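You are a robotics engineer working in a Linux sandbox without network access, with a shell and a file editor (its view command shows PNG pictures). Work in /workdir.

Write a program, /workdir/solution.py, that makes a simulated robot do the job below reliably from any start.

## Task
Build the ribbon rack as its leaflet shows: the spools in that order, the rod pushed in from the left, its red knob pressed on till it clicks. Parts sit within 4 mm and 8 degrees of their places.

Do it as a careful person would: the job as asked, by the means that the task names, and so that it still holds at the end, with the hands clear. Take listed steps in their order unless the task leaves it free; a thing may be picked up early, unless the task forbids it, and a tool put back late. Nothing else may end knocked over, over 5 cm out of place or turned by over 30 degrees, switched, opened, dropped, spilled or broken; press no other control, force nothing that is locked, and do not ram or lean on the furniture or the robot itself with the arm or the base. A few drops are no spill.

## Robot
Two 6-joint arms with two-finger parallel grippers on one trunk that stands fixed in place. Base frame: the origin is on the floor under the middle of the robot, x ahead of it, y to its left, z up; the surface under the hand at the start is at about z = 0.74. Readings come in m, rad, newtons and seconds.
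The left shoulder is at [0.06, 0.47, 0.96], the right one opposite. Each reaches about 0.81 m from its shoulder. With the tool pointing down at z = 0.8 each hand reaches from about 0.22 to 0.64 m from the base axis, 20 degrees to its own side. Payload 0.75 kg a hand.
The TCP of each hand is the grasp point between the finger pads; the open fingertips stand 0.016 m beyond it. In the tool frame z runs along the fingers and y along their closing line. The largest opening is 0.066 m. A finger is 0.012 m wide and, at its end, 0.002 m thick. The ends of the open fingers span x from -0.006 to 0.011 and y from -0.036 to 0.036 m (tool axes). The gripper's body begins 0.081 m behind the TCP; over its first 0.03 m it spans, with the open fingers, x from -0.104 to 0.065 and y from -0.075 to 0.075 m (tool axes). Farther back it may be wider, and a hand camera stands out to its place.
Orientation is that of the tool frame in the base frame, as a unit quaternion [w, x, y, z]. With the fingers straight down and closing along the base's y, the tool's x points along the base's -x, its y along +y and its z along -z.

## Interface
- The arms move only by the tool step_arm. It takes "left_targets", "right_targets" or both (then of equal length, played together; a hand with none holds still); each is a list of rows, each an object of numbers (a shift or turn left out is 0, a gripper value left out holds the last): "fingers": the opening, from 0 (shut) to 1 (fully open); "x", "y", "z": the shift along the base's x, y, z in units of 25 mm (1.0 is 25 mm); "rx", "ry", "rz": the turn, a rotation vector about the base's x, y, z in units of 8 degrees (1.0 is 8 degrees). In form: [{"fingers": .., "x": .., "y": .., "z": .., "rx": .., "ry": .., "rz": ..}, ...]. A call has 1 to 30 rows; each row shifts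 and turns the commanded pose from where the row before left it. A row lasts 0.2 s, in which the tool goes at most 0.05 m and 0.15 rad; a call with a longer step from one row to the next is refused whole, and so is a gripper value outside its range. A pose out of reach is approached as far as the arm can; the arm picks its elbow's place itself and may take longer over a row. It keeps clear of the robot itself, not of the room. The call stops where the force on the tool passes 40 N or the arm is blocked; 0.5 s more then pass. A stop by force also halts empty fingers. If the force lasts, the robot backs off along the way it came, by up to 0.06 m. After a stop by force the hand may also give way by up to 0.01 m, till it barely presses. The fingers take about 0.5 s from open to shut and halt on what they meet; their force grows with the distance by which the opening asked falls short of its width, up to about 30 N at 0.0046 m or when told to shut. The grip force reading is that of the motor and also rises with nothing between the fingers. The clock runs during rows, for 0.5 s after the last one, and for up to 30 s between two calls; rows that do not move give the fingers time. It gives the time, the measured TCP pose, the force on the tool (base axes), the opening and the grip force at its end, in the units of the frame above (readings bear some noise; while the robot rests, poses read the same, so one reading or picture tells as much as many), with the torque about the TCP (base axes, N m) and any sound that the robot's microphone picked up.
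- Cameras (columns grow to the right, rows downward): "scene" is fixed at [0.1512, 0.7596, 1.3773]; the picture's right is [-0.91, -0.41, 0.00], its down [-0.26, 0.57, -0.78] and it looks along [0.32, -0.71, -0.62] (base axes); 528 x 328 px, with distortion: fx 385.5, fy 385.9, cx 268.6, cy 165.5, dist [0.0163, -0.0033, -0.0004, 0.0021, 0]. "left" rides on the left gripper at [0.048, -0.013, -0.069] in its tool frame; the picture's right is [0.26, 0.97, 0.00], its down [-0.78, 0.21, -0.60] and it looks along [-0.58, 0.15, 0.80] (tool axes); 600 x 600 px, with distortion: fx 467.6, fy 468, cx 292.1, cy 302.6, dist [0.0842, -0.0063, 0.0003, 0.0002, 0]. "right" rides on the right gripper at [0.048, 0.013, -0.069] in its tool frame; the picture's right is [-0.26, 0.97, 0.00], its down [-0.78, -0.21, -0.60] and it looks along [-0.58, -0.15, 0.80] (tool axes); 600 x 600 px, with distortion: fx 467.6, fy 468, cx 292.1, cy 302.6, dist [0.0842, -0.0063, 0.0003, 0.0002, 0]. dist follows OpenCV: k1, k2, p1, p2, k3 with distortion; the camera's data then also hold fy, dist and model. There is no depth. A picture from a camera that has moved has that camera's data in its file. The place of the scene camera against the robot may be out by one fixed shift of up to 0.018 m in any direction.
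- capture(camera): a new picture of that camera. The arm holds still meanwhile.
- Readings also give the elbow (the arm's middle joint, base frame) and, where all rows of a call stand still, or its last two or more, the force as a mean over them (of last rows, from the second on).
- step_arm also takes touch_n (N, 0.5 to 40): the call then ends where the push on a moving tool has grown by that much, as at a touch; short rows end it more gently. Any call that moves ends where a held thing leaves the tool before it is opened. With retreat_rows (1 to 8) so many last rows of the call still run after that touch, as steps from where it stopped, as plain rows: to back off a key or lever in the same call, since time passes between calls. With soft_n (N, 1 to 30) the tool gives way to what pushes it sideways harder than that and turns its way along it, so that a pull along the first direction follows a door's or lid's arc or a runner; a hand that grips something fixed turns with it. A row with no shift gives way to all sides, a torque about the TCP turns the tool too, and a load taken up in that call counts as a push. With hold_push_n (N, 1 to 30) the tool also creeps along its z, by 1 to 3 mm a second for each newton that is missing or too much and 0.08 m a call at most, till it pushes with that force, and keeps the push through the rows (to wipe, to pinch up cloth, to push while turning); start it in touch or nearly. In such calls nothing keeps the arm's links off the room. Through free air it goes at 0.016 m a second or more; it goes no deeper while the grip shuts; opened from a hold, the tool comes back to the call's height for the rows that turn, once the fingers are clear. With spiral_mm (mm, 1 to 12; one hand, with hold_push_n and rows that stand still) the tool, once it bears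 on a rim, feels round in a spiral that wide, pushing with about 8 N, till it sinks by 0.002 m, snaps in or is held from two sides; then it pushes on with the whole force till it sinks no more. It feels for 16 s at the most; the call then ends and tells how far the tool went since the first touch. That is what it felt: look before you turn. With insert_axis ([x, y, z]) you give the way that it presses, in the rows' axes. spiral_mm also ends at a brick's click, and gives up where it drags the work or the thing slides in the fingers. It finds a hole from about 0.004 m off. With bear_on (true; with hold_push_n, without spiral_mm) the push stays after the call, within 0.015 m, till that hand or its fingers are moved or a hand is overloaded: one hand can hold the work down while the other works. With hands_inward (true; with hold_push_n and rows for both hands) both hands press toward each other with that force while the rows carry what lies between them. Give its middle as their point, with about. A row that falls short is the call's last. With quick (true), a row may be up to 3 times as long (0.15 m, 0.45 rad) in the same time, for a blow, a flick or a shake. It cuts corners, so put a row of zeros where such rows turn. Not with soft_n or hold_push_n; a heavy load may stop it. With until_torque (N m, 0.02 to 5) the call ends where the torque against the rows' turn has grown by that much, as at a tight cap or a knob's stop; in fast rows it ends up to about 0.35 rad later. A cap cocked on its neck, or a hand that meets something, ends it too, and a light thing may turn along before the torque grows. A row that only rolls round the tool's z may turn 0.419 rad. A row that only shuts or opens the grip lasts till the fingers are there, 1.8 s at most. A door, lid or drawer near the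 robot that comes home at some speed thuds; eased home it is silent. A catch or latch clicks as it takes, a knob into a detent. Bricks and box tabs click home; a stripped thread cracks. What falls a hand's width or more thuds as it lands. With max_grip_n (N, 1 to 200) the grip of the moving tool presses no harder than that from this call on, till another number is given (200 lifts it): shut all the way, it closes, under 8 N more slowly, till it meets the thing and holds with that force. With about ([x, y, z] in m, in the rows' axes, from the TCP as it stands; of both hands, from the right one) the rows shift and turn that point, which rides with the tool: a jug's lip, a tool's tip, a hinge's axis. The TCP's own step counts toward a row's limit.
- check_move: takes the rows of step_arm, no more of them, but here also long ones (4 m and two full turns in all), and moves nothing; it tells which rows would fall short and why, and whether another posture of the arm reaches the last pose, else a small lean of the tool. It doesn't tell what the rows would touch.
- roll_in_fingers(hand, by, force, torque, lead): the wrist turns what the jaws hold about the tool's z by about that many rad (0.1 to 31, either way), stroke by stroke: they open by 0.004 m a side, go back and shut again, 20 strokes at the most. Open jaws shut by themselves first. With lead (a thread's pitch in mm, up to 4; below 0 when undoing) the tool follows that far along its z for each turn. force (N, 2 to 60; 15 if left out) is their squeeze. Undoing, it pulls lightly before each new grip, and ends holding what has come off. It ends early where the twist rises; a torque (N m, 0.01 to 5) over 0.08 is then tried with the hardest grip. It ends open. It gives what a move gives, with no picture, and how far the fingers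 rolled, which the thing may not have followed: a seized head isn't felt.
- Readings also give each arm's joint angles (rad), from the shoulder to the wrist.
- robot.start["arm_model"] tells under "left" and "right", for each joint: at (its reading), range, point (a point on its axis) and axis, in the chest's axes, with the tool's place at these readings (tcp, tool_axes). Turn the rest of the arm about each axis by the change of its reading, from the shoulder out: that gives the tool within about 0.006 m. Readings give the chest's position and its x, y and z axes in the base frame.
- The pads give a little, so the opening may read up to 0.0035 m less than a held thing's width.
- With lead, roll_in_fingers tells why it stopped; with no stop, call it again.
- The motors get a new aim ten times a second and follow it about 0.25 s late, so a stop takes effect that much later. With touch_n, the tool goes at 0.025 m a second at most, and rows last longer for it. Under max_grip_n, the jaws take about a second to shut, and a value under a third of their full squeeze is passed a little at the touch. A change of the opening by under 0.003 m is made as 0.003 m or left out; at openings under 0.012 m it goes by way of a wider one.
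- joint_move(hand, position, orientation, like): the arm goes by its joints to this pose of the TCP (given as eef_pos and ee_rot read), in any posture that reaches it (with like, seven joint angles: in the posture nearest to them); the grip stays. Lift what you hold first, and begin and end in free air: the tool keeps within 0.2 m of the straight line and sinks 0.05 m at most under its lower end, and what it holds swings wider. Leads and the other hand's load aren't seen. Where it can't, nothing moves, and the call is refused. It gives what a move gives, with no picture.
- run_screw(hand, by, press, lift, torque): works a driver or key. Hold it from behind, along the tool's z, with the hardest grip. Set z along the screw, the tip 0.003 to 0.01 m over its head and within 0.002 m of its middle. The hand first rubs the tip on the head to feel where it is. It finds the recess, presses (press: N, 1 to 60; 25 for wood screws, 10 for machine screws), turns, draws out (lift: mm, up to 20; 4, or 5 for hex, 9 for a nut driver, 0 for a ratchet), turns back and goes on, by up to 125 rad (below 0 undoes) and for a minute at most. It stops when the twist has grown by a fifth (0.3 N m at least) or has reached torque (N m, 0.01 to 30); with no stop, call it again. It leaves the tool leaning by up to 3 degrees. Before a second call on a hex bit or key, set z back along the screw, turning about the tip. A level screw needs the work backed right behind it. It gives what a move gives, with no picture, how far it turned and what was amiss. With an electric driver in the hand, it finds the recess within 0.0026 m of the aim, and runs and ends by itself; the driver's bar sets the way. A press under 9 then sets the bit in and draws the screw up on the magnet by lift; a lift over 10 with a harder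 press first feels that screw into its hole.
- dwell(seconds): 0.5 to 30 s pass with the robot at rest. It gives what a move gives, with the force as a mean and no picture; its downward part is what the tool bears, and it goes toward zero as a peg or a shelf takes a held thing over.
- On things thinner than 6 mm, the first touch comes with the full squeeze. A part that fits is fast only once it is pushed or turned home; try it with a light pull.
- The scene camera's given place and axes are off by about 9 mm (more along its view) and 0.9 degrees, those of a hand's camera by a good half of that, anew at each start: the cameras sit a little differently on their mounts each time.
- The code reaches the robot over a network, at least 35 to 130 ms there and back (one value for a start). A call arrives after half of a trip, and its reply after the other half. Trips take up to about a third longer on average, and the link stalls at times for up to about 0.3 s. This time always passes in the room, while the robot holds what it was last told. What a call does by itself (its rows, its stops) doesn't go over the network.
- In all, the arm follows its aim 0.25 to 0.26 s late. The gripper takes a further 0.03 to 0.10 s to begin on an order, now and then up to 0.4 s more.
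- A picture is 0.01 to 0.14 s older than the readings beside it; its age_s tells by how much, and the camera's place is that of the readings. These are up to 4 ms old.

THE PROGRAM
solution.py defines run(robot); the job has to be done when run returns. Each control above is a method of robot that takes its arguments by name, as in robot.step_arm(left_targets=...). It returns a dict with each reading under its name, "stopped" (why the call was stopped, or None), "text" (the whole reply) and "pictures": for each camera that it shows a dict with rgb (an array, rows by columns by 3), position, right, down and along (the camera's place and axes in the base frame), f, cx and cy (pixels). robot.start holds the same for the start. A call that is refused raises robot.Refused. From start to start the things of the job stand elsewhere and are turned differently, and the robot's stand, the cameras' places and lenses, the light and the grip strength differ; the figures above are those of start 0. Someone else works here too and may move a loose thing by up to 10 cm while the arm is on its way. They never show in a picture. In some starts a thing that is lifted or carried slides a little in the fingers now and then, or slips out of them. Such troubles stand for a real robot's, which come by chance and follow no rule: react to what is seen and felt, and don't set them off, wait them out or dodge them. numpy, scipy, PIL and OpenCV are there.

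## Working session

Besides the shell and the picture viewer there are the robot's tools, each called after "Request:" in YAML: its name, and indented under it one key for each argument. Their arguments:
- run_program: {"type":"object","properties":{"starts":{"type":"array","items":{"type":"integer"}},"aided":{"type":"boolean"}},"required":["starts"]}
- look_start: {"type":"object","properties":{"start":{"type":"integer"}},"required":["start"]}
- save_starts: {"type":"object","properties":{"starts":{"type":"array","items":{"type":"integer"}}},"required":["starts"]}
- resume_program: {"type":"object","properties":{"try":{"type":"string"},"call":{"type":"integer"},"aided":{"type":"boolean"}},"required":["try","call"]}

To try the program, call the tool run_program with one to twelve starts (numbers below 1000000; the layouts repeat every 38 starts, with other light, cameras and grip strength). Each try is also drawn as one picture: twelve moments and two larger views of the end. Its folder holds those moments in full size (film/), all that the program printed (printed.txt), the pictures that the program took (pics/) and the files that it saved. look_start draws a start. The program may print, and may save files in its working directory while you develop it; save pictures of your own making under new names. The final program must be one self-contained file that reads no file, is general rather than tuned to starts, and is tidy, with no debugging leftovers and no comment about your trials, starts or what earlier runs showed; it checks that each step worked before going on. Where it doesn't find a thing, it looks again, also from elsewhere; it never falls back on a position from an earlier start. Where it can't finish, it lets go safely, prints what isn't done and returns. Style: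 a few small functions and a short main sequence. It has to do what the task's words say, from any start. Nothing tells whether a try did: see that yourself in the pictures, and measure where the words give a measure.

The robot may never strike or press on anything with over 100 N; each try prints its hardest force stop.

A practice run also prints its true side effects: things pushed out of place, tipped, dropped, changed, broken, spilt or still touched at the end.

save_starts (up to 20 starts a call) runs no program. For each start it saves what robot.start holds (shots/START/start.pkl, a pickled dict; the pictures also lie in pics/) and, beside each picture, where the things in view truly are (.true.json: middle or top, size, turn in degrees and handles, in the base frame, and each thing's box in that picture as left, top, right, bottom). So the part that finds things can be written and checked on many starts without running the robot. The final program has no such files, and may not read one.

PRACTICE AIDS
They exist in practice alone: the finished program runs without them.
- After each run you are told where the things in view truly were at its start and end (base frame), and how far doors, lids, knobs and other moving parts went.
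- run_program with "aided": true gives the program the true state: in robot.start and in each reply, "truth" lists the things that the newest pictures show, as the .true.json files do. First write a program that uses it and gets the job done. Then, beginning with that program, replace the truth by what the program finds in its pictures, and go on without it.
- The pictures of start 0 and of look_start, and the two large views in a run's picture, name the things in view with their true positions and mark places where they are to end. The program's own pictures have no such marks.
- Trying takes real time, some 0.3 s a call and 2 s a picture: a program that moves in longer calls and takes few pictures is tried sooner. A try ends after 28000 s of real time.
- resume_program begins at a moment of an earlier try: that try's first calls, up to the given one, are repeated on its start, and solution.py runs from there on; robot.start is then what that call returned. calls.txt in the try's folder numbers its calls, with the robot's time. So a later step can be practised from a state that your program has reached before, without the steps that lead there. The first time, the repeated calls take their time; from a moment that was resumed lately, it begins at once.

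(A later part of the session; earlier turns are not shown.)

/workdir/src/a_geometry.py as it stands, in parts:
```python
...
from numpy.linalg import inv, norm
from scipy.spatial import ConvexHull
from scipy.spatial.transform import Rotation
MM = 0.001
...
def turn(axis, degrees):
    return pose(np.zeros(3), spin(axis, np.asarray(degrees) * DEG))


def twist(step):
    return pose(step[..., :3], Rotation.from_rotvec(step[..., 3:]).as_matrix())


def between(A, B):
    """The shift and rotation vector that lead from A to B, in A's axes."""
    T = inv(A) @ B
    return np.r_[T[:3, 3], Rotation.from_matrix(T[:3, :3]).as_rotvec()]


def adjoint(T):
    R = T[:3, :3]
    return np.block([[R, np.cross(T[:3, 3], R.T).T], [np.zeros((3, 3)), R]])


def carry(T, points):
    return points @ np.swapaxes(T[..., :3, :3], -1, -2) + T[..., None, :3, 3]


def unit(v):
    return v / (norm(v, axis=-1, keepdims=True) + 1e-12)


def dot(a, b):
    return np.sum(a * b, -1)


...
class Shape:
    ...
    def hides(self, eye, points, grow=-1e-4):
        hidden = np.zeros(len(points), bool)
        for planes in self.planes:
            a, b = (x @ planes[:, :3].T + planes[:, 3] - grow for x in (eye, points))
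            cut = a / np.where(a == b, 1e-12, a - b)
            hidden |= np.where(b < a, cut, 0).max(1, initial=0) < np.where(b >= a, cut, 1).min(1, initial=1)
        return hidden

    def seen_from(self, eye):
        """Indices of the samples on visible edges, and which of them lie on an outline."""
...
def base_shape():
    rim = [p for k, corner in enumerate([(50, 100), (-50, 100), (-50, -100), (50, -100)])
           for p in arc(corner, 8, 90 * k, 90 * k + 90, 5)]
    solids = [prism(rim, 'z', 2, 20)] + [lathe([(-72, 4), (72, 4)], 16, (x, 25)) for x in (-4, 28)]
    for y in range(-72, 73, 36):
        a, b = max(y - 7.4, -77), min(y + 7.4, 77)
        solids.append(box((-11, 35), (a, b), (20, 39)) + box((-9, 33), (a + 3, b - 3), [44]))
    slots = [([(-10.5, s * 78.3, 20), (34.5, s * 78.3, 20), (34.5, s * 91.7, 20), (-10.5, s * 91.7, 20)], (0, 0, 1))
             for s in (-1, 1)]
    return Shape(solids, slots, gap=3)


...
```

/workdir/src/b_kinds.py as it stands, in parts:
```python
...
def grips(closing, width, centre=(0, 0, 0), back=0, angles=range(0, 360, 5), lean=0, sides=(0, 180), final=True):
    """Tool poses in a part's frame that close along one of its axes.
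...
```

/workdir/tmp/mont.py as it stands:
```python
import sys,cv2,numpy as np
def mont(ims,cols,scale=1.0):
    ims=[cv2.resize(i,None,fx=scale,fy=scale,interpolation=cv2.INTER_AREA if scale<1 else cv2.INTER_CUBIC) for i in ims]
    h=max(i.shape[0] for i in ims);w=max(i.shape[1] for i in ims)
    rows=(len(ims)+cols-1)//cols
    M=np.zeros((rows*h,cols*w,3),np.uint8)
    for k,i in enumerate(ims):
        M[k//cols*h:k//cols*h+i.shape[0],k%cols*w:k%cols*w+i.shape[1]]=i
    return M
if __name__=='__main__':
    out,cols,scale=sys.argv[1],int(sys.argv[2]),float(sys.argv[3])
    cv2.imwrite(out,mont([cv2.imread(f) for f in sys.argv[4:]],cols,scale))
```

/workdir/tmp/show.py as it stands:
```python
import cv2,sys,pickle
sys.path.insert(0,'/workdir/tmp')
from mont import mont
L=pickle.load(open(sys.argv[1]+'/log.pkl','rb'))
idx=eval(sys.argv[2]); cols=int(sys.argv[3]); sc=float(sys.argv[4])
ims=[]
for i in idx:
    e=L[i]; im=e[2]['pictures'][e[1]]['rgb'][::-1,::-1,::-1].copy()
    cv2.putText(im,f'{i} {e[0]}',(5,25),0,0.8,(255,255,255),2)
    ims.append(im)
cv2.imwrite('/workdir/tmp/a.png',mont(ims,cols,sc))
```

View /workdir/start0/pics/000_scene.png

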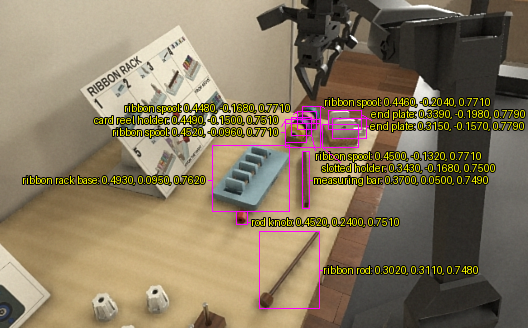

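```bash
cd /workdir; ls shots/0 shots/0/pics; python3 -c "
import json
d=json.load(open('shots/0/pics/000_scene.true.json'))
print(type(d))
for t in (d if isinstance(d,list) else d.get('things',d)): print(t)
"; cat tmp/tab.py; python3 tmp/tab.py | head -50; ls runs/010_start8 runs/006_start8; cat runs/010_start8/calls.txt | head -5
```

```text
shots/0:
pics
start.pkl

shots/0/pics:
000_left.json
000_left.png
000_left.true.json
000_right.json
000_right.png
000_right.true.json
000_scene.json
000_scene.png
000_scene.true.json
<class 'dict'>
{'name': 'end plate', 'centre': [0.315, -0.157, 0.779], 'size': [0.01, 0.093, 0.07], 'yaw': -60.0, 'tilt': 0, 'foot_top_z': [0.744, 0.814], 'box': [332, 118, 366, 138]}
{'name': 'end plate', 'centre': [0.339, -0.198, 0.779], 'size': [0.01, 0.093, 0.07], 'yaw': -60.0, 'tilt': 0, 'foot_top_z': [0.744, 0.814], 'box': [328, 110, 361, 129]}
{'name': 'measuring bar', 'centre': [0.37, 0.05, 0.749], 'size': [0.2, 0.01, 0.018], 'yaw': 111.0, 'tilt': 0, 'foot_top_z': [0.74, 0.758], 'box': [302, 151, 309, 208]}
{'name': 'ribbon spool', 'centre': [0.448, -0.168, 0.771], 'size': [0.053, 0.053, 0.02], 'yaw': 177.0, 'tilt': 90, 'foot_top_z': [0.744, 0.797], 'box': [297, 111, 316, 129]}
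{'name': 'ribbon spool', 'centre': [0.452, -0.096, 0.771], 'size': [0.053, 0.053, 0.02], 'yaw': 177.0, 'tilt': 90, 'foot_top_z': [0.744, 0.797], 'box': [285, 123, 306, 142]}
{'name': 'ribbon spool', 'centre': [0.446, -0.204, 0.771], 'size': [0.053, 0.053, 0.02], 'yaw': 177.0, 'tilt': 90, 'foot_top_z': [0.744, 0.797], 'box': [302, 106, 320, 123]}
{'name': 'ribbon spool', 'centre': [0.45, -0.132, 0.771], 'size': [0.053, 0.053, 0.02], 'yaw': 177.0, 'tilt': 90, 'foot_top_z': [0.744, 0.797], 'box': [291, 117, 311, 135]}
{'name': 'ribbon rod', 'centre': [0.302, 0.311, 0.748], 'size': [0.022, 0.022, 0.21], 'yaw': 82.0, 'tilt': 92, 'foot_top_z': [0.733, 0.763], 'box': [259, 231, 319, 308]}
{'name': 'rod knob', 'centre': [0.452, 0.24, 0.751], 'size': [0.022, 0.022, 0.02], 'yaw': 175.0, 'tilt': 90, 'foot_top_z': [0.74, 0.762], 'box': [236, 211, 247, 224]}
{'name': 'slotted holder', 'centre': [0.343, -0.168, 0.75], 'size': [0.09, 0.08, 0.02], 'yaw': -60.0, 'tilt': 0, 'foot_top_z': [0.74, 0.76], 'box': [322, 124, 358, 147]}
{'name': 'card reel holder', 'centre': [0.449, -0.15, 0.751], 'size': [0.14, 0.05, 0.022], 'yaw': -93.0, 'tilt': 0, 'foot_top_z': [0.74, 0.762], 'box': [285, 119, 320, 147]}
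{'name': 'ribbon rack base', 'centre': [0.493, 0.095, 0.762], 'size': [0.216, 0.116, 0.044], 'yaw': -90.0, 'tilt': 0, 'foot_top_z': [0.74, 0.784], 'box': [212, 145, 289, 211]}
import json,pickle,numpy as np
names=set()
for s in range(38):
    T={}
    for c in ('scene','left','right'):
        for t in json.load(open(f'shots/{s}/pics/000_{c}.true.json'))['things']:
            T[(t['name'],tuple(t['centre']))]=t
            names.add(t['name'])
    d=pickle.load(open(f'shots/{s}/start.pkl','rb'))
    def g(n):
        return ' '.join('(%.3f,%.3f,%d)'%(t['centre'][0],t['centre'][1],t['yaw']) for k,t in T.items() if k[0]==n)
    print(s,'base',g('ribbon rack base'),'bar',g('measuring bar'),'rod',g('ribbon rod'),'knob',g('rod knob'),'slot',g('slotted holder'),'reel',g('card reel holder'),'leaf',g('ribbon rack leaflet'), 'z',[t['foot_top_z'][0] for k,t in T.items() if k[0]=='ribbon rack base'])
print(names)
0 base (0.493,0.095,-90) bar (0.370,0.050,111) rod (0.302,0.311,82) knob (0.452,0.240,175) slot (0.343,-0.168,-60) reel (0.449,-0.150,-93) leaf  z [0.74]
1 base (0.493,-0.055,-90) bar (0.341,-0.069,61) rod (0.303,0.163,103) knob (0.496,0.127,135) slot (0.368,-0.314,-78) reel (0.485,-0.298,-90) leaf (0.695,-0.159,-91) z [0.74]
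2 base (0.443,0.095,-90) bar (0.285,0.011,122) rod (0.285,0.347,96) knob (0.300,0.196,-169) slot (0.312,-0.148,-77) reel (0.488,-0.117,-91) leaf (0.671,0.235,-104) z [0.74]
3 base (0.493,-0.005,-90) bar (0.289,-0.074,-91) rod (0.333,0.172,86) knob (0.397,0.179,-178) slot (0.426,-0.187,-118) reel (0.548,-0.230,-92) leaf (0.732,0.030,-82) z [0.74]
4 base (0.443,-0.005,-90) bar (0.313,-0.019,-114) rod (0.281,0.213,76) knob (0.401,0.202,170) slot (0.378,-0.237,-92) reel (0.490,-0.239,-80) leaf  z [0.74]
5 base (0.443,0.045,-90) bar (0.286,0.012,49) rod (0.264,0.262,101) knob (0.298,0.126,169) slot (0.274,-0.190,-91) reel (0.456,-0.171,-65) leaf (0.655,0.101,-90) z [0.74]
6 base (0.443,-0.055,-90) bar (0.301,-0.117,-71) rod (0.273,0.161,99) knob (0.340,0.070,123) slot (0.310,-0.327,-98) reel (0.444,-0.271,-76) leaf (0.669,-0.092,-88) z [0.74]
7 base (0.493,-0.055,-90) bar (0.616,-0.161,-99) rod (0.417,0.208,127) knob (0.324,0.002,171) slot (0.349,-0.228,-86) reel (0.495,-0.276,-115) leaf (0.770,-0.085,-86) z [0.74]
8 base (0.393,-0.055,-90) bar (0.267,-0.145,-68) rod (0.222,0.138,102) knob (0.412,0.145,125) slot (0.317,-0.319,-83) reel (0.455,-0.254,-82) leaf (0.679,-0.031,-86) z [0.74]
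9 base (0.493,0.145,-90) bar (0.297,0.188,-86) rod (0.348,0.326,90) knob (0.383,0.156,152) slot (0.411,-0.104,-126) reel (0.546,-0.104,-103) leaf (0.750,0.236,-102) z [0.74]
10 base (0.493,-0.005,-90) bar (0.399,-0.029,-84) rod (0.307,0.153,107) knob (0.427,0.137,138) slot (0.347,-0.263,-112) reel (0.510,-0.236,-120) leaf (0.757,0.044,-101) z [0.74]
11 base (0.443,0.095,-90) bar (0.306,0.062,-77) rod (0.288,0.286,90) knob (0.422,0.257,122) slot (0.399,-0.157,-107) reel (0.533,-0.124,-89) leaf  z [0.74]
12 base (0.493,0.095,-90) bar (0.299,0.072,-86) rod (0.312,0.310,102) knob (0.509,0.271,171) slot (0.329,-0.126,-87) reel (0.490,-0.142,-100) leaf  z [0.74]
13 base (0.443,-0.055,-90) bar (0.369,-0.381,178) rod (0.265,0.035,112) knob (0.361,0.085,128) slot (0.269,-0.293,-99) reel (0.524,-0.276,-106) leaf  z [0.74]
14 base (0.443,-0.005,-90) bar (0.298,-0.070,-95) rod (0.243,0.217,84) knob (0.343,0.045,177) slot (0.401,-0.269,-81) reel (0.517,-0.241,-102) leaf (0.687,0.074,-99) z [0.74]
15 base (0.443,0.145,-90) bar (0.290,0.070,-114) rod (0.276,0.348,89) knob (0.441,0.301,173) slot (0.349,-0.116,-71) reel (0.491,-0.060,-97) leaf (0.667,0.048,-93) z [0.74]
16 base (0.393,-0.005,-90) bar (0.246,-0.015,-56) rod (0.259,0.200,92) knob (0.356,0.192,170) slot (0.307,-0.263,-55) reel (0.529,-0.206,-107) leaf (0.624,0.135,-72) z [0.74]
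17 base (0.493,-0.005,-90) bar (0.366,-0.059,-110) rod (0.306,0.164,98) knob (0.459,0.166,119) slot (0.351,-0.228,-75) reel (0.577,-0.253,-83) leaf  z [0.74]
18 base (0.443,-0.005,-90) bar (0.266,-0.086,-117) rod (0.282,0.198,80) knob (0.406,0.155,133) slot (0.350,-0.266,-95) reel (0.458,-0.250,-97) leaf (0.699,0.058,-95) z [0.74]
19 base (0.393,-0.005,-90) bar (0.244,-0.025,126) rod (0.221,0.218,96) knob (0.293,0.150,125) slot (0.300,-0.244,-64) reel (0.448,-0.235,-109) leaf (0.661,-0.044,-77) z [0.74]
20 base (0.493,-0.055,-90) bar (0.351,-0.075,-104) rod (0.309,0.179,104) knob (0.484,0.119,-172) slot (0.391,-0.277,-101) reel (0.573,-0.304,-69) leaf  z [0.74]
21 base (0.443,0.045,-90) bar (0.270,0.006,59) rod (0.300,0.222,94) knob (0.372,0.188,146) slot (0.320,-0.220,-104) reel (0.454,-0.193,-106) leaf (0.695,-0.054,-83) z [0.74]
22 base (0.443,-0.055,-90) bar (0.314,-0.091,-82) rod (0.254,0.162,86) knob (0.447,0.135,162) slot (0.308,-0.335,-91) reel (0.606,-0.245,-109) leaf (0.707,0.087,-101) z [0.74]
23 base (0.443,-0.005,-90) bar (0.297,-0.111,-58) rod (0.277,0.178,70) knob (0.356,0.009,152) slot (0.376,-0.278,-76) reel (0.469,-0.232,-89) leaf (0.659,0.085,-88) z [0.74]
24 base (0.493,-0.005,-90) bar (0.322,-0.056,-60) rod (0.332,0.210,79) knob (0.459,0.193,-176) slot (0.424,-0.276,-102) reel (0.530,-0.222,-82) leaf (0.735,-0.048,-88) z [0.74]
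25 base (0.443,0.145,-90) bar (0.245,0.226,-97) rod (0.292,0.340,89) knob (0.292,0.169,173) slot (0.312,-0.016,-114) reel (0.430,-0.081,-79) leaf (0.673,0.068,-86) z [0.74]
26 base (0.493,0.095,-90) bar (0.321,0.003,-86) rod (0.321,0.273,98) knob (0.400,0.182,174) slot (0.437,-0.125,-114) reel  leaf  z [0.74]
27 base (0.443,0.145,-90) bar (0.292,0.099,-133) rod (0.238,0.351,87) knob (0.294,0.277,136) slot (0.317,-0.112,-87) reel (0.450,-0.080,-107) leaf (0.691,0.187,-103) z [0.74]
28 base (0.393,0.095,-90) bar (0.218,0.047,-102) rod (0.233,0.324,104) knob (0.298,0.252,154) slot (0.321,-0.118,-83) reel (0.530,-0.137,-60) leaf (0.647,0.185,-99) z [0.74]
29 base (0.443,0.045,-90) bar (0.285,-0.028,-127) rod (0.274,0.271,99) knob (0.359,0.233,140) slot (0.315,-0.200,-76) reel (0.526,-0.196,-73) leaf  z [0.74]
30 base (0.443,0.045,-90) bar (0.315,-0.005,79) rod (0.279,0.252,112) knob (0.242,0.089,149) slot (0.367,-0.206,-73) reel (0.495,-0.176,-114) leaf  z [0.74]
31 base (0.543,0.045,-90) bar (0.366,0.010,99) rod (0.371,0.251,103) knob (0.449,0.227,-175) slot (0.408,-0.186,-93) reel (0.540,-0.200,-58) leaf  z [0.74]
32 base (0.393,0.045,-90) bar (0.239,0.027,-99) rod (0.265,0.262,91) knob (0.424,0.223,138) slot (0.346,-0.143,-116) reel (0.479,-0.191,-92) leaf (0.654,-0.046,-84) z [0.74]
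33 base (0.393,0.045,-90) bar (0.258,0.019,84) rod (0.250,0.284,81) knob (0.439,0.213,118) slot (0.282,-0.198,-97) reel (0.424,-0.176,-103) leaf (0.640,0.071,-77) z [0.74]
34 base (0.443,0.095,-90) bar (0.299,0.090,59) rod (0.270,0.304,88) knob (0.447,0.244,160) slot (0.282,-0.066,-83) reel (0.579,-0.008,-86) leaf  z [0.74]
35 base (0.443,0.045,-90) bar (0.340,0.056,-89) rod (0.281,0.239,86) knob (0.378,0.237,164) slot (0.294,-0.218,-89) reel (0.417,-0.168,-85) leaf  z [0.74]
36 base (0.443,0.045,-90) bar (0.301,-0.021,127) rod (0.259,0.253,93) knob (0.332,0.153,123) slot (0.338,-0.198,-92) reel (0.435,-0.161,-95) leaf (0.750,-0.039,-98) z [0.74]
37 base (0.543,0.045,-90) bar (0.351,0.190,96) rod (0.398,0.248,93) knob (0.418,0.094,158) slot (0.400,-0.156,-101) reel (0.571,-0.201,-108) leaf  z [0.74]
{'spool pin', 'ribbon rack leaflet', 'cone holder', 'end plate', 'measuring bar', 'ribbon spool', 'slotted holder', 'rod knob', 'pin holder', 'card reel holder', 'ribbon rack base', 'ribbon rod'}
runs/006_start8:
calls.txt
film
film.png
log.pkl
moves.pkl
pics
printed.txt
solution.py
start.pkl

runs/010_start8:
calls.txt
film
film.png
lim.pkl
pics
printed.txt
solution.py
1 2.0 s joint_move
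2 3.3 s joint_move
3 4.2 s step_arm
4 4.3 s check_move
5 4.3 s check_move
```

```bash
cd /workdir; python3 tmp/show.py runs/006_start8 "[0,3,6,10,12,14,16,18,20,21,22,24]" 4 0.6
```

```text
(no output)
```

View /workdir/tmp/a.png

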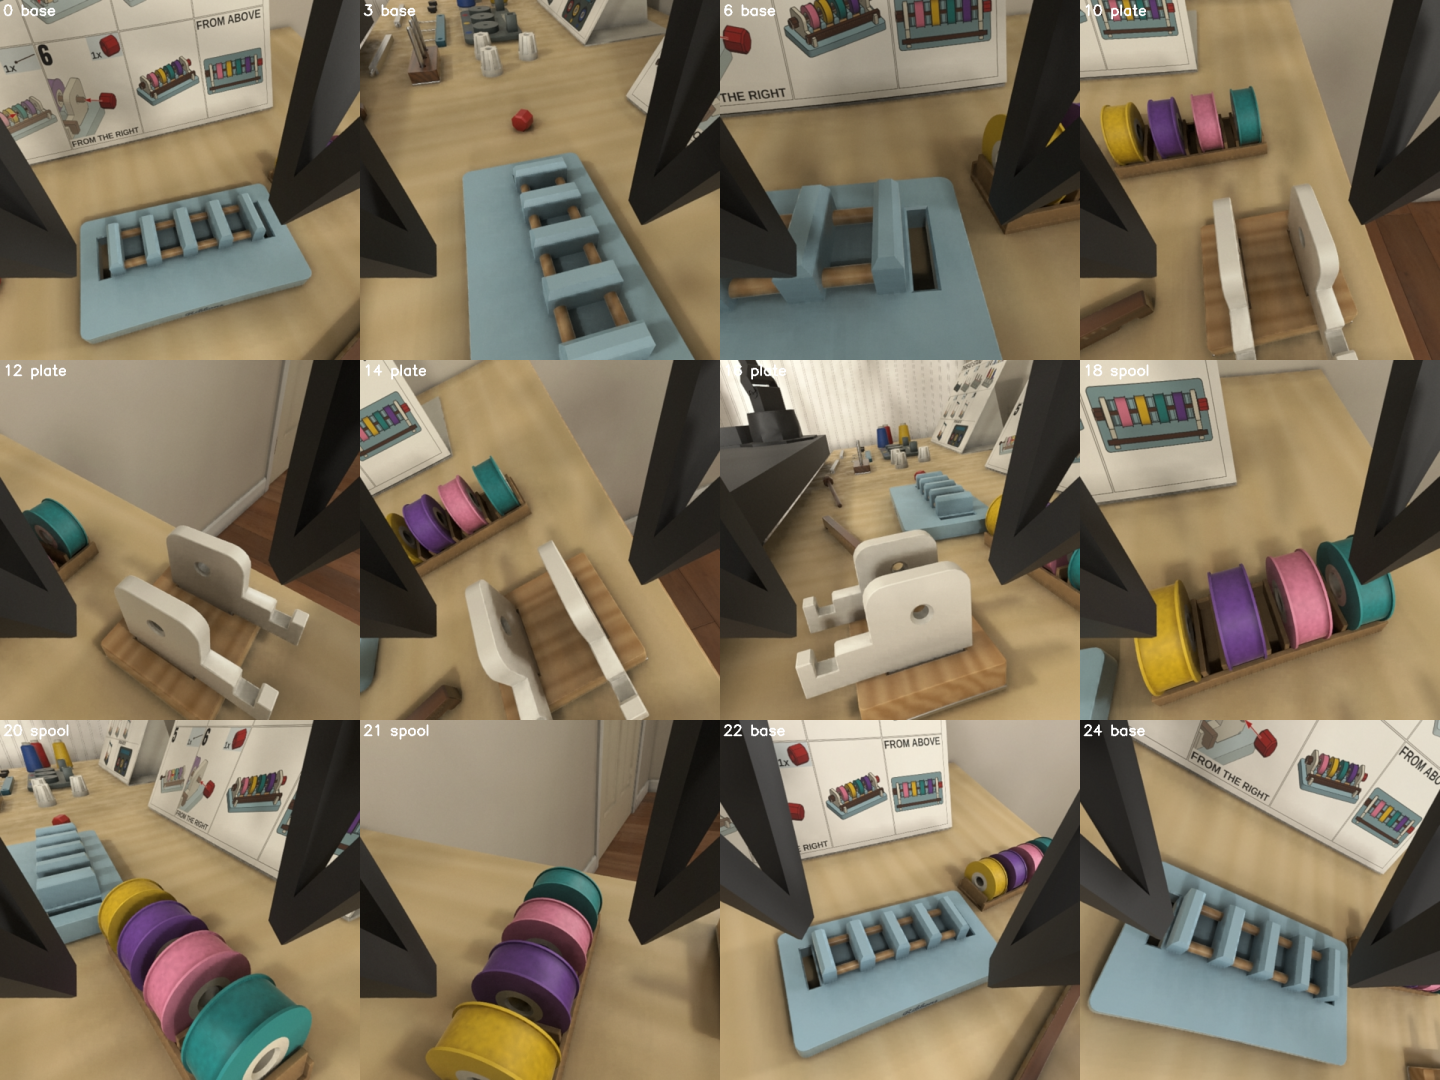

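```bash
cd /workdir; python3 - <<'E'
s=open('src/a_geometry.py').read()
s=s.replace("""    slots = [([(-10.5, s * 78.3, 20), (34.5, s * 78.3, 20), (34.5, s * 91.7, 20), (-10.5, s * 91.7, 20)], (0, 0, 1))
             for s in (-1, 1)]
""","""    slots = [([(x, side * y, 20) for x, y in [(-10.6, 78.5), (33.4, 78.5), (33.4, 91.2), (-10.6, 91.2)]], (0, 0, 1))
             for side in (-1, 1)]
""")
s=s.replace("from scipy.spatial import ConvexHull","from scipy.linalg import block_diag\nfrom scipy.spatial import ConvexHull")
open('src/a_geometry.py','w').write(s)
E
cat > src/c_vision.py <<'E'


# ---------------------------------------------------------------- pictures

CELL = 0.0025
GRID = np.dstack(np.meshgrid(np.arange(0.15, 0.72, CELL), np.arange(-0.55, 0.65, CELL), indexing='ij'))


def sample(image, pixels):
    values = cv2.remap(np.float32(image), np.float32(pixels).reshape(len(pixels), -1, 2), None, cv2.INTER_LINEAR)
    return values.reshape(pixels.shape[:-1] + image.shape[2:])


def classify(rgb, log):
    """The index in COLOURS of each pixel; the table top serves as the reference for light and colour cast."""
    tint = np.dstack([log[..., 0] - log[..., 1], log[..., 1] - log[..., 2], log.mean(2)])
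    usual = np.array([0.16, 0.33, 5.0])
    table = (abs(tint - usual) < (0.09, 0.11, 0.6)).all(2) & (rgb[..., 0] < 250)
    tint -= np.median(np.r_[tint[table], [usual] * 1000], 0)
    clipped = (rgb > 250) & (True, True, False)
    costs = []
    for colour in np.float32(list(COLOURS.values())):
        off = (tint - colour[:3]) / colour[3:]
        off[clipped & (off < 0)] = 0
        costs.append(np.einsum('ijk,ijk->ij', off, off) + 2 * np.log(colour[3:].prod()))
    return np.argmin(costs, 0)


class View:
    """A hand camera's picture, undistorted and with its pixels sorted by colour."""

    def __init__(self, picture):
        self.focus = np.array([picture['f'], picture.get('fy', picture['f'])])
        self.centre = np.array([picture['cx'], picture['cy']])
        lens = np.r_[np.c_[np.diag(self.focus), self.centre], [(0, 0, 1)]], np.array(picture.get('dist', [0.0] * 5))
        self.rgb = cv2.undistort(picture['rgb'], *lens)
        filled = cv2.undistort(np.ones(self.rgb.shape[:2], np.float32), *lens)
        self.valid = cv2.erode(filled, np.ones((7, 7)), borderValue=0) > 0.99
        self.log = np.log(cv2.GaussianBlur(np.float32(self.rgb), (0, 0), 0.8) + 12)
        self.classes = classify(self.rgb, self.log)

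    def pixels(self, points):
        return points[..., :2] / np.maximum(points[..., 2:], 1e-3) * self.focus + self.centre

    def rays(self, pixels):
        return np.c_[(pixels - self.centre) / self.focus, np.ones(len(pixels))]

    def shows(self, colour):
        return self.valid & (self.classes == list(COLOURS).index(colour))

    def mask(self, colour):
        """1 where the colour shows, -1 where another does, 0 on the fingers and outside the picture."""
        return np.float32(self.shows(colour)) * 2 - (self.valid & ~self.shows('black') | self.shows(colour))

    def from_above(self, image, camera, z):
        """An image of this view, laid on the GRID at height z."""
        return sample(image, self.pixels(carry(inv(camera), np.insert(GRID, 2, z, 2))))


def paint(image, outlines, value):
    for points in outlines:
        cv2.fillConvexPoly(image, cv2.convexHull(np.int32(np.clip(points, -9000, 9000) * 16)), value, shift=4)
    return image


class Edges:
    """The visible edge samples of a shape whose pose in the camera's frame is T."""

    def __init__(self, view, shape, T, screens):
        eye = inv(T)[:3, 3]
        index, outline = shape.seen_from(eye)
        points = carry(T, shape.points[index])
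        keep = (points[:, 2] > 0.02) & (sample(view.valid, view.pixels(points)) > 0.99)
        for screen, S in screens:
            keep[keep] = ~screen.hides(inv(S)[:3, 3], carry(inv(S), points[keep]), grow=1.2 * MM)
        self.view, self.share, self.count = view, keep.mean(), keep.sum()
        index, points, self.outline = index[keep], points[keep], outline[keep]
        self.pixels = view.pixels(points)
        self.along, outward = (view.pixels(points + 1e-4 * way[index] @ T[:3, :3].T) - self.pixels
                               for way in (shape.along, shape.one + shape.two))
        self.along = unit(self.along)
        self.across = self.along[:, ::-1] * (1, -1)
        self.across[dot(self.across, outward) < 0] *= -1
        self.rim = self.outline & ~shape.hides(eye, carry(inv(T), view.rays(self.pixels + 3 * self.across)))
        self.zoom = np.maximum(1, 0.14 / points[:, 2])
        scaled = self.across * view.focus / points[:, 2:]
        pull = np.c_[scaled, -dot(scaled, points[:, :2]) / points[:, 2]] @ T[:3, :3]
        self.slopes = np.c_[pull, np.cross(shape.points[index], pull), self.outline]

    def profile(self, image, steps, aside=0):
        return sample(image, (self.pixels + aside * self.along)[:, None] + steps[..., None] * self.across[:, None])

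    def by_colour(self, mask, reach):
        """Offsets in pixels to the nearest border of the mask, and their weights."""
        steps = np.linspace(-3, 3, 49)
        width = min(6, max(2, round(40 / reach)))
        sums = np.pad(self.profile(mask, steps * reach), [(0, 0), (width + 1, width)], 'edge').cumsum(1) / width
        inside = sums[:, width:-width - 1] - sums[:, :-2 * width - 1]
        outside = sums[:, 2 * width + 1:] - sums[:, width + 1:-width]
        border = np.minimum(inside, -outside)
        best = ((border + 0.3 * (inside - outside)) * np.exp(-steps ** 2 / 8)).argmax(1)
        return steps[best] * reach, np.clip(border[np.arange(self.count), best] * 1.5 - 0.2, 0, 1) * self.rim

    def by_contrast(self, reach):
        """Offsets in pixels to the nearest clear step in brightness or hue, and their weights."""
        grid = np.linspace(-3, 3, 25)
        steps = grid * reach * self.zoom[:, None]
        step = sum(side * self.profile(self.view.log, steps + side, aside)
                   for side in (-1, 1) for aside in (-1.5, 0, 1.5)) / 3
        strength = np.sqrt(dot(step, step) + 24 * step.var(-1))
        before, here, after = strength[:, :-2], strength[:, 1:-1], strength[:, 2:]
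        peaks = (here > before) & (here >= after)
        best = (peaks * np.minimum(here, 0.6 * here ** 0.5) * np.exp(-grid[1:-1] ** 2 / 4.5)).argmax(1)
        before, here, after, peak, offset = (x[np.arange(self.count), best]
                                             for x in (before, here, after, peaks, steps[:, 1:]))
        offset += np.clip((after - before) / np.maximum(2 * here - before - after, 1e-6), -1, 1) * reach * self.zoom / 8
        return offset, np.clip((here - 0.06) / 0.2, 0, 1) * peak


class Fit:
    """A shape's pose in a view, refined from a guess with a given covariance.

    match is the share of the visible outline that the picture bears out, share how much is in view.
    """

    def __init__(self, view, shape, colour, guess, spread, screens=()):
        self.pose, self.match, self.share = guess, 0, 0
        mask, prior = view.mask(colour), inv(block_diag(spread, 0.6 ** 2))
        start = None
        for reach in (30, 30, 22, 15, 15, 10, 7, 5, 3, 2, 1.5, 1, 1):
            if start is not None and reach > start:
                continue
            edges = Edges(view, shape, self.pose, screens)
            if edges.rim.sum() < 12:
                return
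            if start is None:
                start = max(3, 2 * np.sqrt(dot(edges.slopes[:, :6] @ spread, edges.slopes[:, :6]).mean()))
                if reach > start:
                    continue
            offsets, weights = edges.by_colour(mask, reach) if reach > 3 else edges.by_contrast(reach)
            scale = reach * (1 if reach > 3 else edges.zoom)
            gone, step = np.r_[between(guess, self.pose), 0], np.zeros(7)
            for slack in (1.5, 0.6, 0.6, 0.6):
                weight = weights / (1 + ((offsets - edges.slopes @ step) / (slack * scale)) ** 2) / (2 * scale) ** 2
                covariance = inv(edges.slopes.T * weight @ edges.slopes + prior)
                step = covariance @ (edges.slopes.T * weight @ offsets - prior @ gone)
            self.pose = self.pose @ twist(step[:6])
        on_edge = (abs(offsets - edges.slopes @ step) < 1.3 * scale) & (weights > 0.1)
        coloured = edges.profile(mask, np.array([-4.0, -3.0])).max(1) > 0
        self.match, self.share = (on_edge & coloured)[edges.rim].mean(), edges.share
        self.spread = covariance[:6, :6]


def candidates(view, camera, shape, mask, rest):
    """Poses on the table, with scores, at which a shape's silhouette fills a patch of the mask."""
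    eye, level = camera[:3, 3], rest[2, 3]
    half, tile = int(1.2 * norm(shape.corners, axis=1).max() / CELL) + 12, 40
    above = view.from_above(mask, camera, level)
    padded = np.pad(above, half)
    found = []
    for i, j in np.ndindex(*(-np.array(above.shape) // tile * -1)):
        corner = np.array([i, j]) * tile
        if (above[corner[0]:, corner[1]:][:tile, :tile] > 0).sum() < 12:
            continue
        centre, best = GRID[0, 0] + (corner + tile / 2) * CELL, (0, None)
        for yaw in range(0, 360, 5 if half > 50 else 15):
            T = pose(np.r_[centre, 0]) @ turn('z', yaw) @ rest
            solids = [carry(T, solid) - eye for solid in shape.solids]
            shadows = [((p * (level - eye[2]) / p[:, 2:] + eye)[:, :2] - centre)[:, ::-1] / CELL + half for p in solids]
            inside = paint(np.zeros((2 * half + 1,) * 2, np.float32), shadows, 1)
            ring = cv2.dilate(inside, np.ones((7, 7))) - inside
            patch = padded[corner[0]:, corner[1]:][:tile + 2 * half, :tile + 2 * half]
            scores = cv2.matchTemplate(patch, inside / inside.sum() - ring / max(1, ring.sum()), cv2.TM_CCORR)
            if scores.max() > best[0]:
                T[:2, 3] = GRID[0, 0] + (corner + np.unravel_index(scores.argmax(), scores.shape)) * CELL
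                best = scores.max(), T
        found.append(best)
    return found
E
cat > src/d_belief.py <<'E'


# ---------------------------------------------------------------- what is believed

class Belief:
    """An error-state Kalman filter over frames, each with six unknowns."""

    def __init__(self, count):
        self.frames, self.spread = [], np.zeros((6 * count, 6 * count))

    def enrol(self, frame):
        self.frames.append(frame)
        return slice(6 * len(self.frames) - 6, 6 * len(self.frames))

    def update(self, slopes, prior, step, posterior):
        """Takes in that a pose with these slopes and this prior was found a step away."""
        gain = self.spread @ slopes.T @ inv(prior)
        self.spread -= gain @ (prior - posterior) @ gain.T
        self.spread = (self.spread + self.spread.T) / 2
        for frame in self.frames:
            frame.correct(gain[frame.block] @ step)


class Frame:
    """An uncertain pose that rides on a parent frame, or lies in the room if it has none."""

    def __init__(self, belief, parent=None, local=None):
        self.belief, self.block, self.parent, self.local = belief, belief.enrol(self), parent, local

    def correct(self, step):
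        if self.local is not None:
            self.local = self.local @ twist(step)

    @property
    def pose(self):
        return self.parent.pose @ self.local if self.parent else self.local

    def slopes(self):
        """How the pose changes, in its own axes, with the filter's unknowns."""
        own = np.eye(len(self.belief.spread))[self.block]
        return own + adjoint(inv(self.local)) @ self.parent.slopes() if self.parent else own

    def seen_by(self, other):
        if other is None:
            return self.pose, self.slopes()
        T = inv(other.pose) @ self.pose
        return T, self.slopes() - adjoint(inv(T)) @ other.slopes()

    def loosen(self, spread):
        self.belief.spread[self.block, self.block] += spread

    def reset(self, parent, local, spread):
        self.parent, self.local = parent, local
        self.belief.spread[self.block] = self.belief.spread[:, self.block] = 0
        self.loosen(spread)

    def attach(self, parent):
        change = np.eye(len(self.belief.spread))
        self.local, change[self.block] = self.seen_by(parent)
        self.parent, self.belief.spread = parent, change @ self.belief.spread @ change.T

    def tie(self, other, T, spread):
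        """Takes in that this frame lies at T in another one, to within a covariance."""
        now, slopes = self.seen_by(other)
        prior = slopes @ self.belief.spread @ slopes.T + 1e-12 * np.eye(6)
        gain = prior @ inv(prior + spread)
        self.belief.update(slopes, prior, gain @ between(now, T), prior - gain @ prior)
E
cat > tmp/lib.py <<'E'
import glob,sys,types
m=types.ModuleType('sol'); src=''.join(open(f).read() for f in sorted(glob.glob('/workdir/src/*.py')))
open('/workdir/tmp/_sol.py','w').write(src)
sys.path.insert(0,'/workdir/tmp')
from _sol import *
import _sol
np.set_printoptions(precision=3,suppress=True,linewidth=200)
E
cd tmp; time python3 -c "
from lib import *
for k in (BASE,PLATE,BAR,SPOOL,ROD,KNOB): print(len(k.shape.points), len(getattr(k,'grips',[])))
print(ROD.grips[2]); print(KNOB.grips[2]); print(PLATE.grips[2]); print(BAR.grips[7])
"
```

```text
2174 0
479 288
498 92
616 288
1404 67
432 172
[[-0.     1.     0.    -0.   ]
 [ 0.906  0.    -0.423  0.001]
 [-0.423  0.    -0.906  0.013]
 [ 0.     0.     0.     1.   ]]
[[-0.    -1.     0.    -0.   ]
 [-0.906  0.     0.423 -0.001]
 [-0.423  0.    -0.906  0.013]
 [ 0.     0.     0.     1.   ]]
[[-0.985  0.     0.174  0.   ]
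 [ 0.     1.     0.     0.   ]
 [-0.174  0.    -0.985  0.025]
 [ 0.     0.     0.     1.   ]]
[[-0.     1.     0.     0.   ]
 [ 0.985  0.    -0.174 -0.002]
 [-0.174  0.    -0.985  0.015]
 [ 0.     0.     0.     1.   ]]
real	0m0.635s
user	0m0.627s
sys	0m0.085s
```

```bash
cd /workdir; python3 - <<'E'
import pickle,numpy as np
L=pickle.load(open('runs/007_start8/log.pkl','rb'))
e=L[18]
print({k:v for k,v in e[2].items() if k!='pictures'})
print({k:v for k,v in e[2]['pictures'][e[1]].items() if k!='rgb'})
print({k:v for k,v in e[3].items() if k!='pictures'})
s=pickle.load(open('shots/0/start.pkl','rb'))
print(s['arm_model']['right'])
E
python3 tmp/show.py runs/007_start8 "[0,1,12,13,14,15,16,17,18,19,20,21]" 4 0.6; cat tmp/xlib2.py | head -80
```

```text
{'stopped': None, 'text': 'taken', 'taken': '', 'truth': [{'name': 'end plate', 'centre': [0.294, -0.284, 0.779], 'size': [0.01, 0.093, 0.07], 'yaw': -82.0, 'tilt': 0, 'foot_top_z': [0.744, 0.814]}, {'name': 'end plate', 'centre': [0.301, -0.331, 0.779], 'size': [0.01, 0.093, 0.07], 'yaw': -82.0, 'tilt': 0, 'foot_top_z': [0.744, 0.814]}, {'name': 'measuring bar', 'centre': [0.267, -0.145, 0.749], 'size': [0.2, 0.01, 0.018], 'yaw': -68.0, 'tilt': 0, 'foot_top_z': [0.74, 0.758]}, {'name': 'ribbon spool', 'centre': [0.457, -0.272, 0.771], 'size': [0.053, 0.053, 0.02], 'yaw': -172.0, 'tilt': 90, 'foot_top_z': [0.744, 0.797]}, {'name': 'ribbon spool', 'centre': [0.447, -0.2, 0.771], 'size': [0.053, 0.053, 0.02], 'yaw': -172.0, 'tilt': 90, 'foot_top_z': [0.744, 0.797]}, {'name': 'ribbon spool', 'centre': [0.463, -0.307, 0.771], 'size': [0.053, 0.053, 0.02], 'yaw': -172.0, 'tilt': 90, 'foot_top_z': [0.744, 0.797]}, {'name': 'ribbon spool', 'centre': [0.452, -0.236, 0.771], 'size': [0.053, 0.053, 0.02], 'yaw': -172.0, 'tilt': 90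, 'foot_top_z': [0.744, 0.797]}, {'name': 'ribbon rod', 'centre': [0.222, 0.138, 0.748], 'size': [0.022, 0.022, 0.21], 'yaw': 102.0, 'tilt': 92, 'foot_top_z': [0.733, 0.763]}, {'name': 'slotted holder', 'centre': [0.316, -0.304, 0.75], 'size': [0.09, 0.08, 0.02], 'yaw': -82.0, 'tilt': 0, 'foot_top_z': [0.74, 0.76]}, {'name': 'card reel holder', 'centre': [0.455, -0.254, 0.751], 'size': [0.14, 0.05, 0.022], 'yaw': -82.0, 'tilt': 0, 'foot_top_z': [0.74, 0.762]}, {'name': 'ribbon rack base', 'centre': [0.393, -0.055, 0.762], 'size': [0.216, 0.116, 0.044], 'yaw': -90.0, 'tilt': 0, 'foot_top_z': [0.74, 0.784]}, {'name': 'spool pin', 'centre': [0.285, 0.34, 0.781], 'size': [0.008, 0.008, 0.075], 'yaw': 0.0, 'tilt': 0, 'foot_top_z': [0.744, 0.819]}, {'name': 'cone holder', 'centre': [0.395, 0.335, 0.76], 'size': [0.037, 0.037, 0.04], 'yaw': 0.0, 'tilt': 0, 'foot_top_z': [0.74, 0.78]}, {'name': 'spool pin', 'centre': [0.285, 0.38, 0.781], 'size': [0.008, 0.008, 0.075], 'yaw': 0.0, 'tilt': 0, 'foot_top_z': [0.744, 0.819]}, {'name': 'ribbon rack leaflet', 'centre': [0.679, -0.031, 0.873], 'size': [0.42, 0.193, 0.265], 'yaw': -86.0, 'tilt': 0, 'foot_top_z': [0.74, 1.005]}, {'name': 'pin holder', 'centre': [0.285, 0.38, 0.751], 'size': [0.12, 0.044, 0.022], 'yaw': -90.0, 'tilt': 0, 'foot_top_z': [0.74, 0.762]}]}
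{'position': array([ 0.2705, -0.28  ,  0.8771]), 'right': array([0.1388, 0.9903, 0.0087]), 'down': array([ 0.7873, -0.1157,  0.6057]), 'along': array([ 0.6009, -0.0772, -0.7956]), 'f': 467.6, 'cx': 292.1, 'cy': 302.6, 'fy': 468.0, 'dist': array([ 0.0842, -0.0063,  0.0003,  0.0002,  0.    ]), 'model': 'radial', 'age_s': 0.021}
{'stopped': None, 'text': "clock: 42.5\nleft_eef_pos: [0.3477, 0.0841, 0.9755]\nleft_ee_rot: [0.314, 0.627, 0.627, -0.338]\nleft_force: [-1.9, 1.4, 1.0]\nleft_mean force: [-1.41, 1.31, 0.6]\nleft_ft_torque: [0.05, 0.05, 0.02]\nleft_opening: 0.0661\nleft_grasp_force: 0.1\nleft_joint angles: [0.649, 0.176, 0.0, 1.936, 1.213, 0.796, -1.731]\nleft_elbow: [0.149, 0.4031, 1.2449]\nright_eef_pos: [0.32, -0.2865, 0.8076]\nright_ee_rot: [0.007, -0.059, 0.998, 0.002]\nright_force: [1.5, 1.7, 2.1]\nright_mean force: [1.24, 1.26, 2.25]\nright_ft_torque: [-0.04, 0.04, -0.03]\nright_opening: 0.0095\nright_grasp_force: 33.4\nright_joint angles: [0.616, 0.225, 0.0, 2.229, -0.003, 0.675, 0.499]\nright_elbow: [0.1619, -0.3981, 1.2391]\nright joints allow a turn about the tool's z of: [2.443, -3.491]\nchest position: [-0.0002, -0.0, 0.96]\nchest axes: [[1.0, 0.0, 0.0], [0.0, 1.0, 0.0], [0.0, 0.0, 1.0]]", 'clock': 42.5, 'left_eef_pos': [0.3477, 0.0841, 0.9755], 'left_ee_rot': [0.314, 0.627, 0.627, -0.338], 'left_force': [-1.9, 1.4, 1.0], 'left_mean force': [-1.41, 1.31, 0.6], 'left_ft_torque': [0.05, 0.05, 0.02], 'left_opening': 0.0661, 'left_grasp_force': 0.1, 'left_joint angles': [0.649, 0.176, 0.0, 1.936, 1.213, 0.796, -1.731], 'left_elbow': [0.149, 0.4031, 1.2449], 'right_eef_pos': [0.32, -0.2865, 0.8076], 'right_ee_rot': [0.007, -0.059, 0.998, 0.002], 'right_force': [1.5, 1.7, 2.1], 'right_mean force': [1.24, 1.26, 2.25], 'right_ft_torque': [-0.04, 0.04, -0.03], 'right_opening':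 0.0095, 'right_grasp_force': 33.4, 'right_joint angles': [0.616, 0.225, 0.0, 2.229, -0.003, 0.675, 0.499], 'right_elbow': [0.1619, -0.3981, 1.2391], "right joints allow a turn about the tool's z of": [2.443, -3.491], 'chest position': [-0.0002, -0.0, 0.96], 'chest axes': [[1.0, 0.0, 0.0], [0.0, 1.0, 0.0], [0.0, 0.0, 1.0]], 'truth': [{'name': 'end plate', 'centre': [0.294, -0.284, 0.779], 'size': [0.01, 0.093, 0.07], 'yaw': -82.0, 'tilt': 0, 'foot_top_z': [0.744, 0.814]}, {'name': 'end plate', 'centre': [0.301, -0.331, 0.779], 'size': [0.01, 0.093, 0.07], 'yaw': -82.0, 'tilt': 0, 'foot_top_z': [0.744, 0.814]}, {'name': 'measuring bar', 'centre': [0.267, -0.145, 0.749], 'size': [0.2, 0.01, 0.018], 'yaw': -68.0, 'tilt': 0, 'foot_top_z': [0.74, 0.758]}, {'name': 'ribbon spool', 'centre': [0.457, -0.272, 0.771], 'size': [0.053, 0.053, 0.02], 'yaw': -172.0, 'tilt': 90, 'foot_top_z': [0.744, 0.797]}, {'name': 'ribbon spool', 'centre': [0.447, -0.2, 0.771], 'size': [0.053, 0.053, 0.02], 'yaw': -172.0, 'tilt': 90, 'foot_top_z': [0.744, 0.797]}, {'name': 'ribbon spool', 'centre': [0.463, -0.307, 0.771], 'size': [0.053, 0.053, 0.02], 'yaw': -172.0, 'tilt': 90, 'foot_top_z': [0.744, 0.797]}, {'name': 'ribbon spool', 'centre': [0.452, -0.236, 0.771], 'size': [0.053, 0.053, 0.02], 'yaw': -172.0, 'tilt': 90, 'foot_top_z': [0.744, 0.797]}, {'name': 'ribbon rod', 'centre': [0.222, 0.138, 0.748], 'size': [0.022, 0.022, 0.21], 'yaw': 102.0, 'tilt': 92, 'foot_top_z': [0.733, 0.763]}, {'name': 'slotted holder', 'centre': [0.316, -0.304, 0.75], 'size': [0.09, 0.08, 0.02], 'yaw': -82.0, 'tilt': 0, 'foot_top_z': [0.74, 0.76]}, {'name': 'card reel holder', 'centre': [0.455, -0.254, 0.751], 'size': [0.14, 0.05, 0.022], 'yaw': -82.0, 'tilt': 0, 'foot_top_z': [0.74, 0.762]}, {'name': 'ribbon rack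 base', 'centre': [0.393, -0.055, 0.762], 'size': [0.216, 0.116, 0.044], 'yaw': -90.0, 'tilt': 0, 'foot_top_z': [0.74, 0.784]}, {'name': 'spool pin', 'centre': [0.285, 0.34, 0.781], 'size': [0.008, 0.008, 0.075], 'yaw': 0.0, 'tilt': 0, 'foot_top_z': [0.744, 0.819]}, {'name': 'cone holder', 'centre': [0.395, 0.335, 0.76], 'size': [0.037, 0.037, 0.04], 'yaw': 0.0, 'tilt': 0, 'foot_top_z': [0.74, 0.78]}, {'name': 'spool pin', 'centre': [0.285, 0.38, 0.781], 'size': [0.008, 0.008, 0.075], 'yaw': 0.0, 'tilt': 0, 'foot_top_z': [0.744, 0.819]}, {'name': 'ribbon rack leaflet', 'centre': [0.679, -0.031, 0.873], 'size': [0.42, 0.193, 0.265], 'yaw': -86.0, 'tilt': 0, 'foot_top_z': [0.74, 1.005]}, {'name': 'pin holder', 'centre': [0.285, 0.38, 0.751], 'size': [0.12, 0.044, 0.022], 'yaw': -90.0, 'tilt': 0, 'foot_top_z': [0.74, 0.762]}]}
{'at': [0.72292, 0.18919, 0.0, 1.48178, 0.00052, 1.49261, 0.71855], 'range': [[-3.05433, 3.05433], [-1.81514, 1.22173], [0.0, 0.0], [0.03491, 3.10669], [-3.05433, 3.05433], [-1.8326, 2.19911], [-3.05433, 3.05433]], 'point': [[0.06, -0.47, -0.0481], [0.06, -0.47, 0.0], [0.06, -0.47, 0.0], [0.1462, -0.394, 0.2834], [0.2954, -0.2623, 0.2634], [0.37, -0.1965, 0.2534], [0.3682, -0.198, 0.1487]], 'axis': [[0.0, 0.0, 1.0], [-0.6616, 0.7498, 0.0], [0.0, 0.0, 0.0], [-0.6616, 0.7498, 0.0], [0.7461, 0.6583, -0.1001], [-0.6616, 0.7499, 0.0005], [-0.0168, -0.0142, -0.9998]], 'slides': [False, False, False, False, False, False, False], 'tcp': [0.3667, -0.1993, 0.0537], 'tool_axes': [[-0.9999, -0.0035, 0.0161], [-0.0037, 0.9999, -0.0141], [-0.016, -0.0142, -0.9998]]}
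import numpy as np
from scipy.spatial.transform import Rotation as Rot
J=[0,1,3,4,5,6]
def rotv(w): return Rot.from_rotvec(w).as_matrix()
class Kin:
    def __init__(s,start,h):
        m=start['arm_model'][h]; c=np.array(start['chest position'])
        s.at=np.array(m['at'])[J]; s.range=np.array(m['range'])[J]
        s.pt=np.array(m['point'])[J]+c; s.ax=np.array(m['axis'])[J]; s.ax/=np.linalg.norm(s.ax,axis=1)[:,None]
        s.T0=np.eye(4); s.T0[:3,3]=np.array(m['tcp'])+c; s.T0[:3,:3]=Rot.from_matrix(np.array(m['tool_axes']).T).as_matrix()
    def fk(s,q,jac=False):
        T=np.eye(4); ax=[];pt=[]
        for a,p,d in zip(s.ax,s.pt,q-s.at):
            ax.append(T[:3,:3]@a); pt.append(T[:3,:3]@p+T[:3,3])
            M=np.eye(4); M[:3,:3]=rotv(a*d); M[:3,3]=p-M[:3,:3]@p; T=T@M
        T=T@s.T0
        if not jac: return T
        ax=np.array(ax); pt=np.array(pt)
        return T,np.r_[np.cross(ax,T[:3,3]-pt).T,ax.T],pt,ax
    def ik(s,T,q):
        q=np.array(q,float)
        for _ in range(60):
            A,Jm,_,_=s.fk(q,True)
            e=np.r_[T[:3,3]-A[:3,3],Rot.from_matrix(T[:3,:3]@A[:3,:3].T).as_rotvec()]
            if np.abs(e).max()<1e-6: break
            d=Jm.T@np.linalg.solve(Jm@Jm.T+1e-5*np.eye(6),e)
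            q=np.clip(q+d*min(1,0.3/np.abs(d).max()),*s.range.T)
        return q,np.abs(e).max()
import pickle,time
DOWN=np.array([[-1.,0,0],[0,1,0],[0,0,-1]])
def quatR(q): return Rot.from_quat([q[1],q[2],q[3],q[0]]).as_matrix()
def rz(d): return Rot.from_euler('z',d,degrees=True).as_matrix()
def ry(d): return Rot.from_euler('y',d,degrees=True).as_matrix()
def rx(d): return Rot.from_euler('x',d,degrees=True).as_matrix()
def mk(p,R):
    T=np.eye(4);T[:3,:3]=R;T[:3,3]=p;return T
CAMP={'left':np.array([0.048,-0.013,-0.069]),'right':np.array([0.048,0.013,-0.069])}
class X:
    def __init__(s,robot):
        s.r=robot; s.last=robot.start; s.log=[]; s.moves=[]
        s.kin={h:Kin(robot.start,h) for h in ('left','right')}
        s.cmd={h:s.pose(h) for h in ('left','right')}
    def pose(s,h): return np.array(s.last[h+'_eef_pos']),quatR(s.last[h+'_ee_rot'])
    def q(s,h): return np.array(s.last[h+'_joint angles'])[J]
    def ok(s,h,p,R):
        w=np.array(p)-0.2*R[:,2]
        return np.linalg.norm(w-s.kin[h].pt[1])<0.598
    def go(s,h,p,R=None,fingers=None,step=0.03,extra=0,verbose=True,**kw):
        p0,R0=s.cmd[h]; p=np.array(p,float)
        R=R0 if R is None else R
        if not s.ok(h,p,R): print('UNREACHABLE',h,p); return None
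        d=p-p0; w=Rot.from_matrix(R@R0.T).as_rotvec()
        n=int(max(1,np.ceil(np.linalg.norm(d)/step),np.ceil(np.linalg.norm(w)/0.13)))
        w0=p0-0.2*R0[:,2]; w1=p-0.2*R[:,2]
        P=np.array([w0+(w1-w0)*k/n+0.2*(rotv(w*k/n)@R0)[:,2] for k in range(n+1)])
        rows=[dict(zip('x y z rx ry rz'.split(),[float(v) for v in np.r_[dd/0.025,w/n/np.radians(8)]])) for dd in np.diff(P,axis=0)]
        if fingers is not None: rows[0]['fingers']=fingers
        rows=rows+[{}]*extra
        q0=s.q(h)
        for i in range(0,len(rows),30):
            t=time.time()
            s.last=s.r.step_arm(**{h+'_targets':rows[i:i+30]},**kw)
        s.cmd[h]=(p,R)
        q,Q=s.pose(h)
        bad='out of reach' in s.last['text'] or s.last['stopped']
        if bad:
            print([l for l in s.last['text'].split('\n') if 'reach' in l or 'stop' in l]); s.cmd[h]=(q,Q)
        s.moves.append(dict(h=h,p=p,R=R,q0=q0,r={k:v for k,v in s.last.items() if k!='pictures'},bad=bad))
        if verbose: print(h,'cmd',np.round(p,4),'err mm',np.round((q-p)*1e3,1),'rot',np.round(np.degrees(Rot.from_matrix(Q@R.T).as_rotvec()),2),'F',s.last[h+'_force'],'op',s.last[h+'_opening'],s.last['clock'])
        return s.last
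    def cap(s,c,tag=''):
        r=s.r.capture(camera=c)
        s.log.append((tag,c,r,{k:v for k,v in s.last.items() if k!='pictures'}))
        return r
    def save(s):
        pickle.dump(s.log,open('log.pkl','wb')); pickle.dump(s.moves,open('moves.pkl','wb')); pickle.dump(s.r.start,open('start.pkl','wb'))
def look(x,h,target,dist,yaw=0,pitch=0,roll=0,tag='',zmin=0.835,ang=24):
    R=rz(yaw)@ry(-pitch)@rx(roll)@DOWN
    sg=1 if h=='left' else -1
    d=np.array([-np.sin(np.radians(ang)),sg*0.10,np.cos(np.radians(ang))]); d/=np.linalg.norm(d)
```

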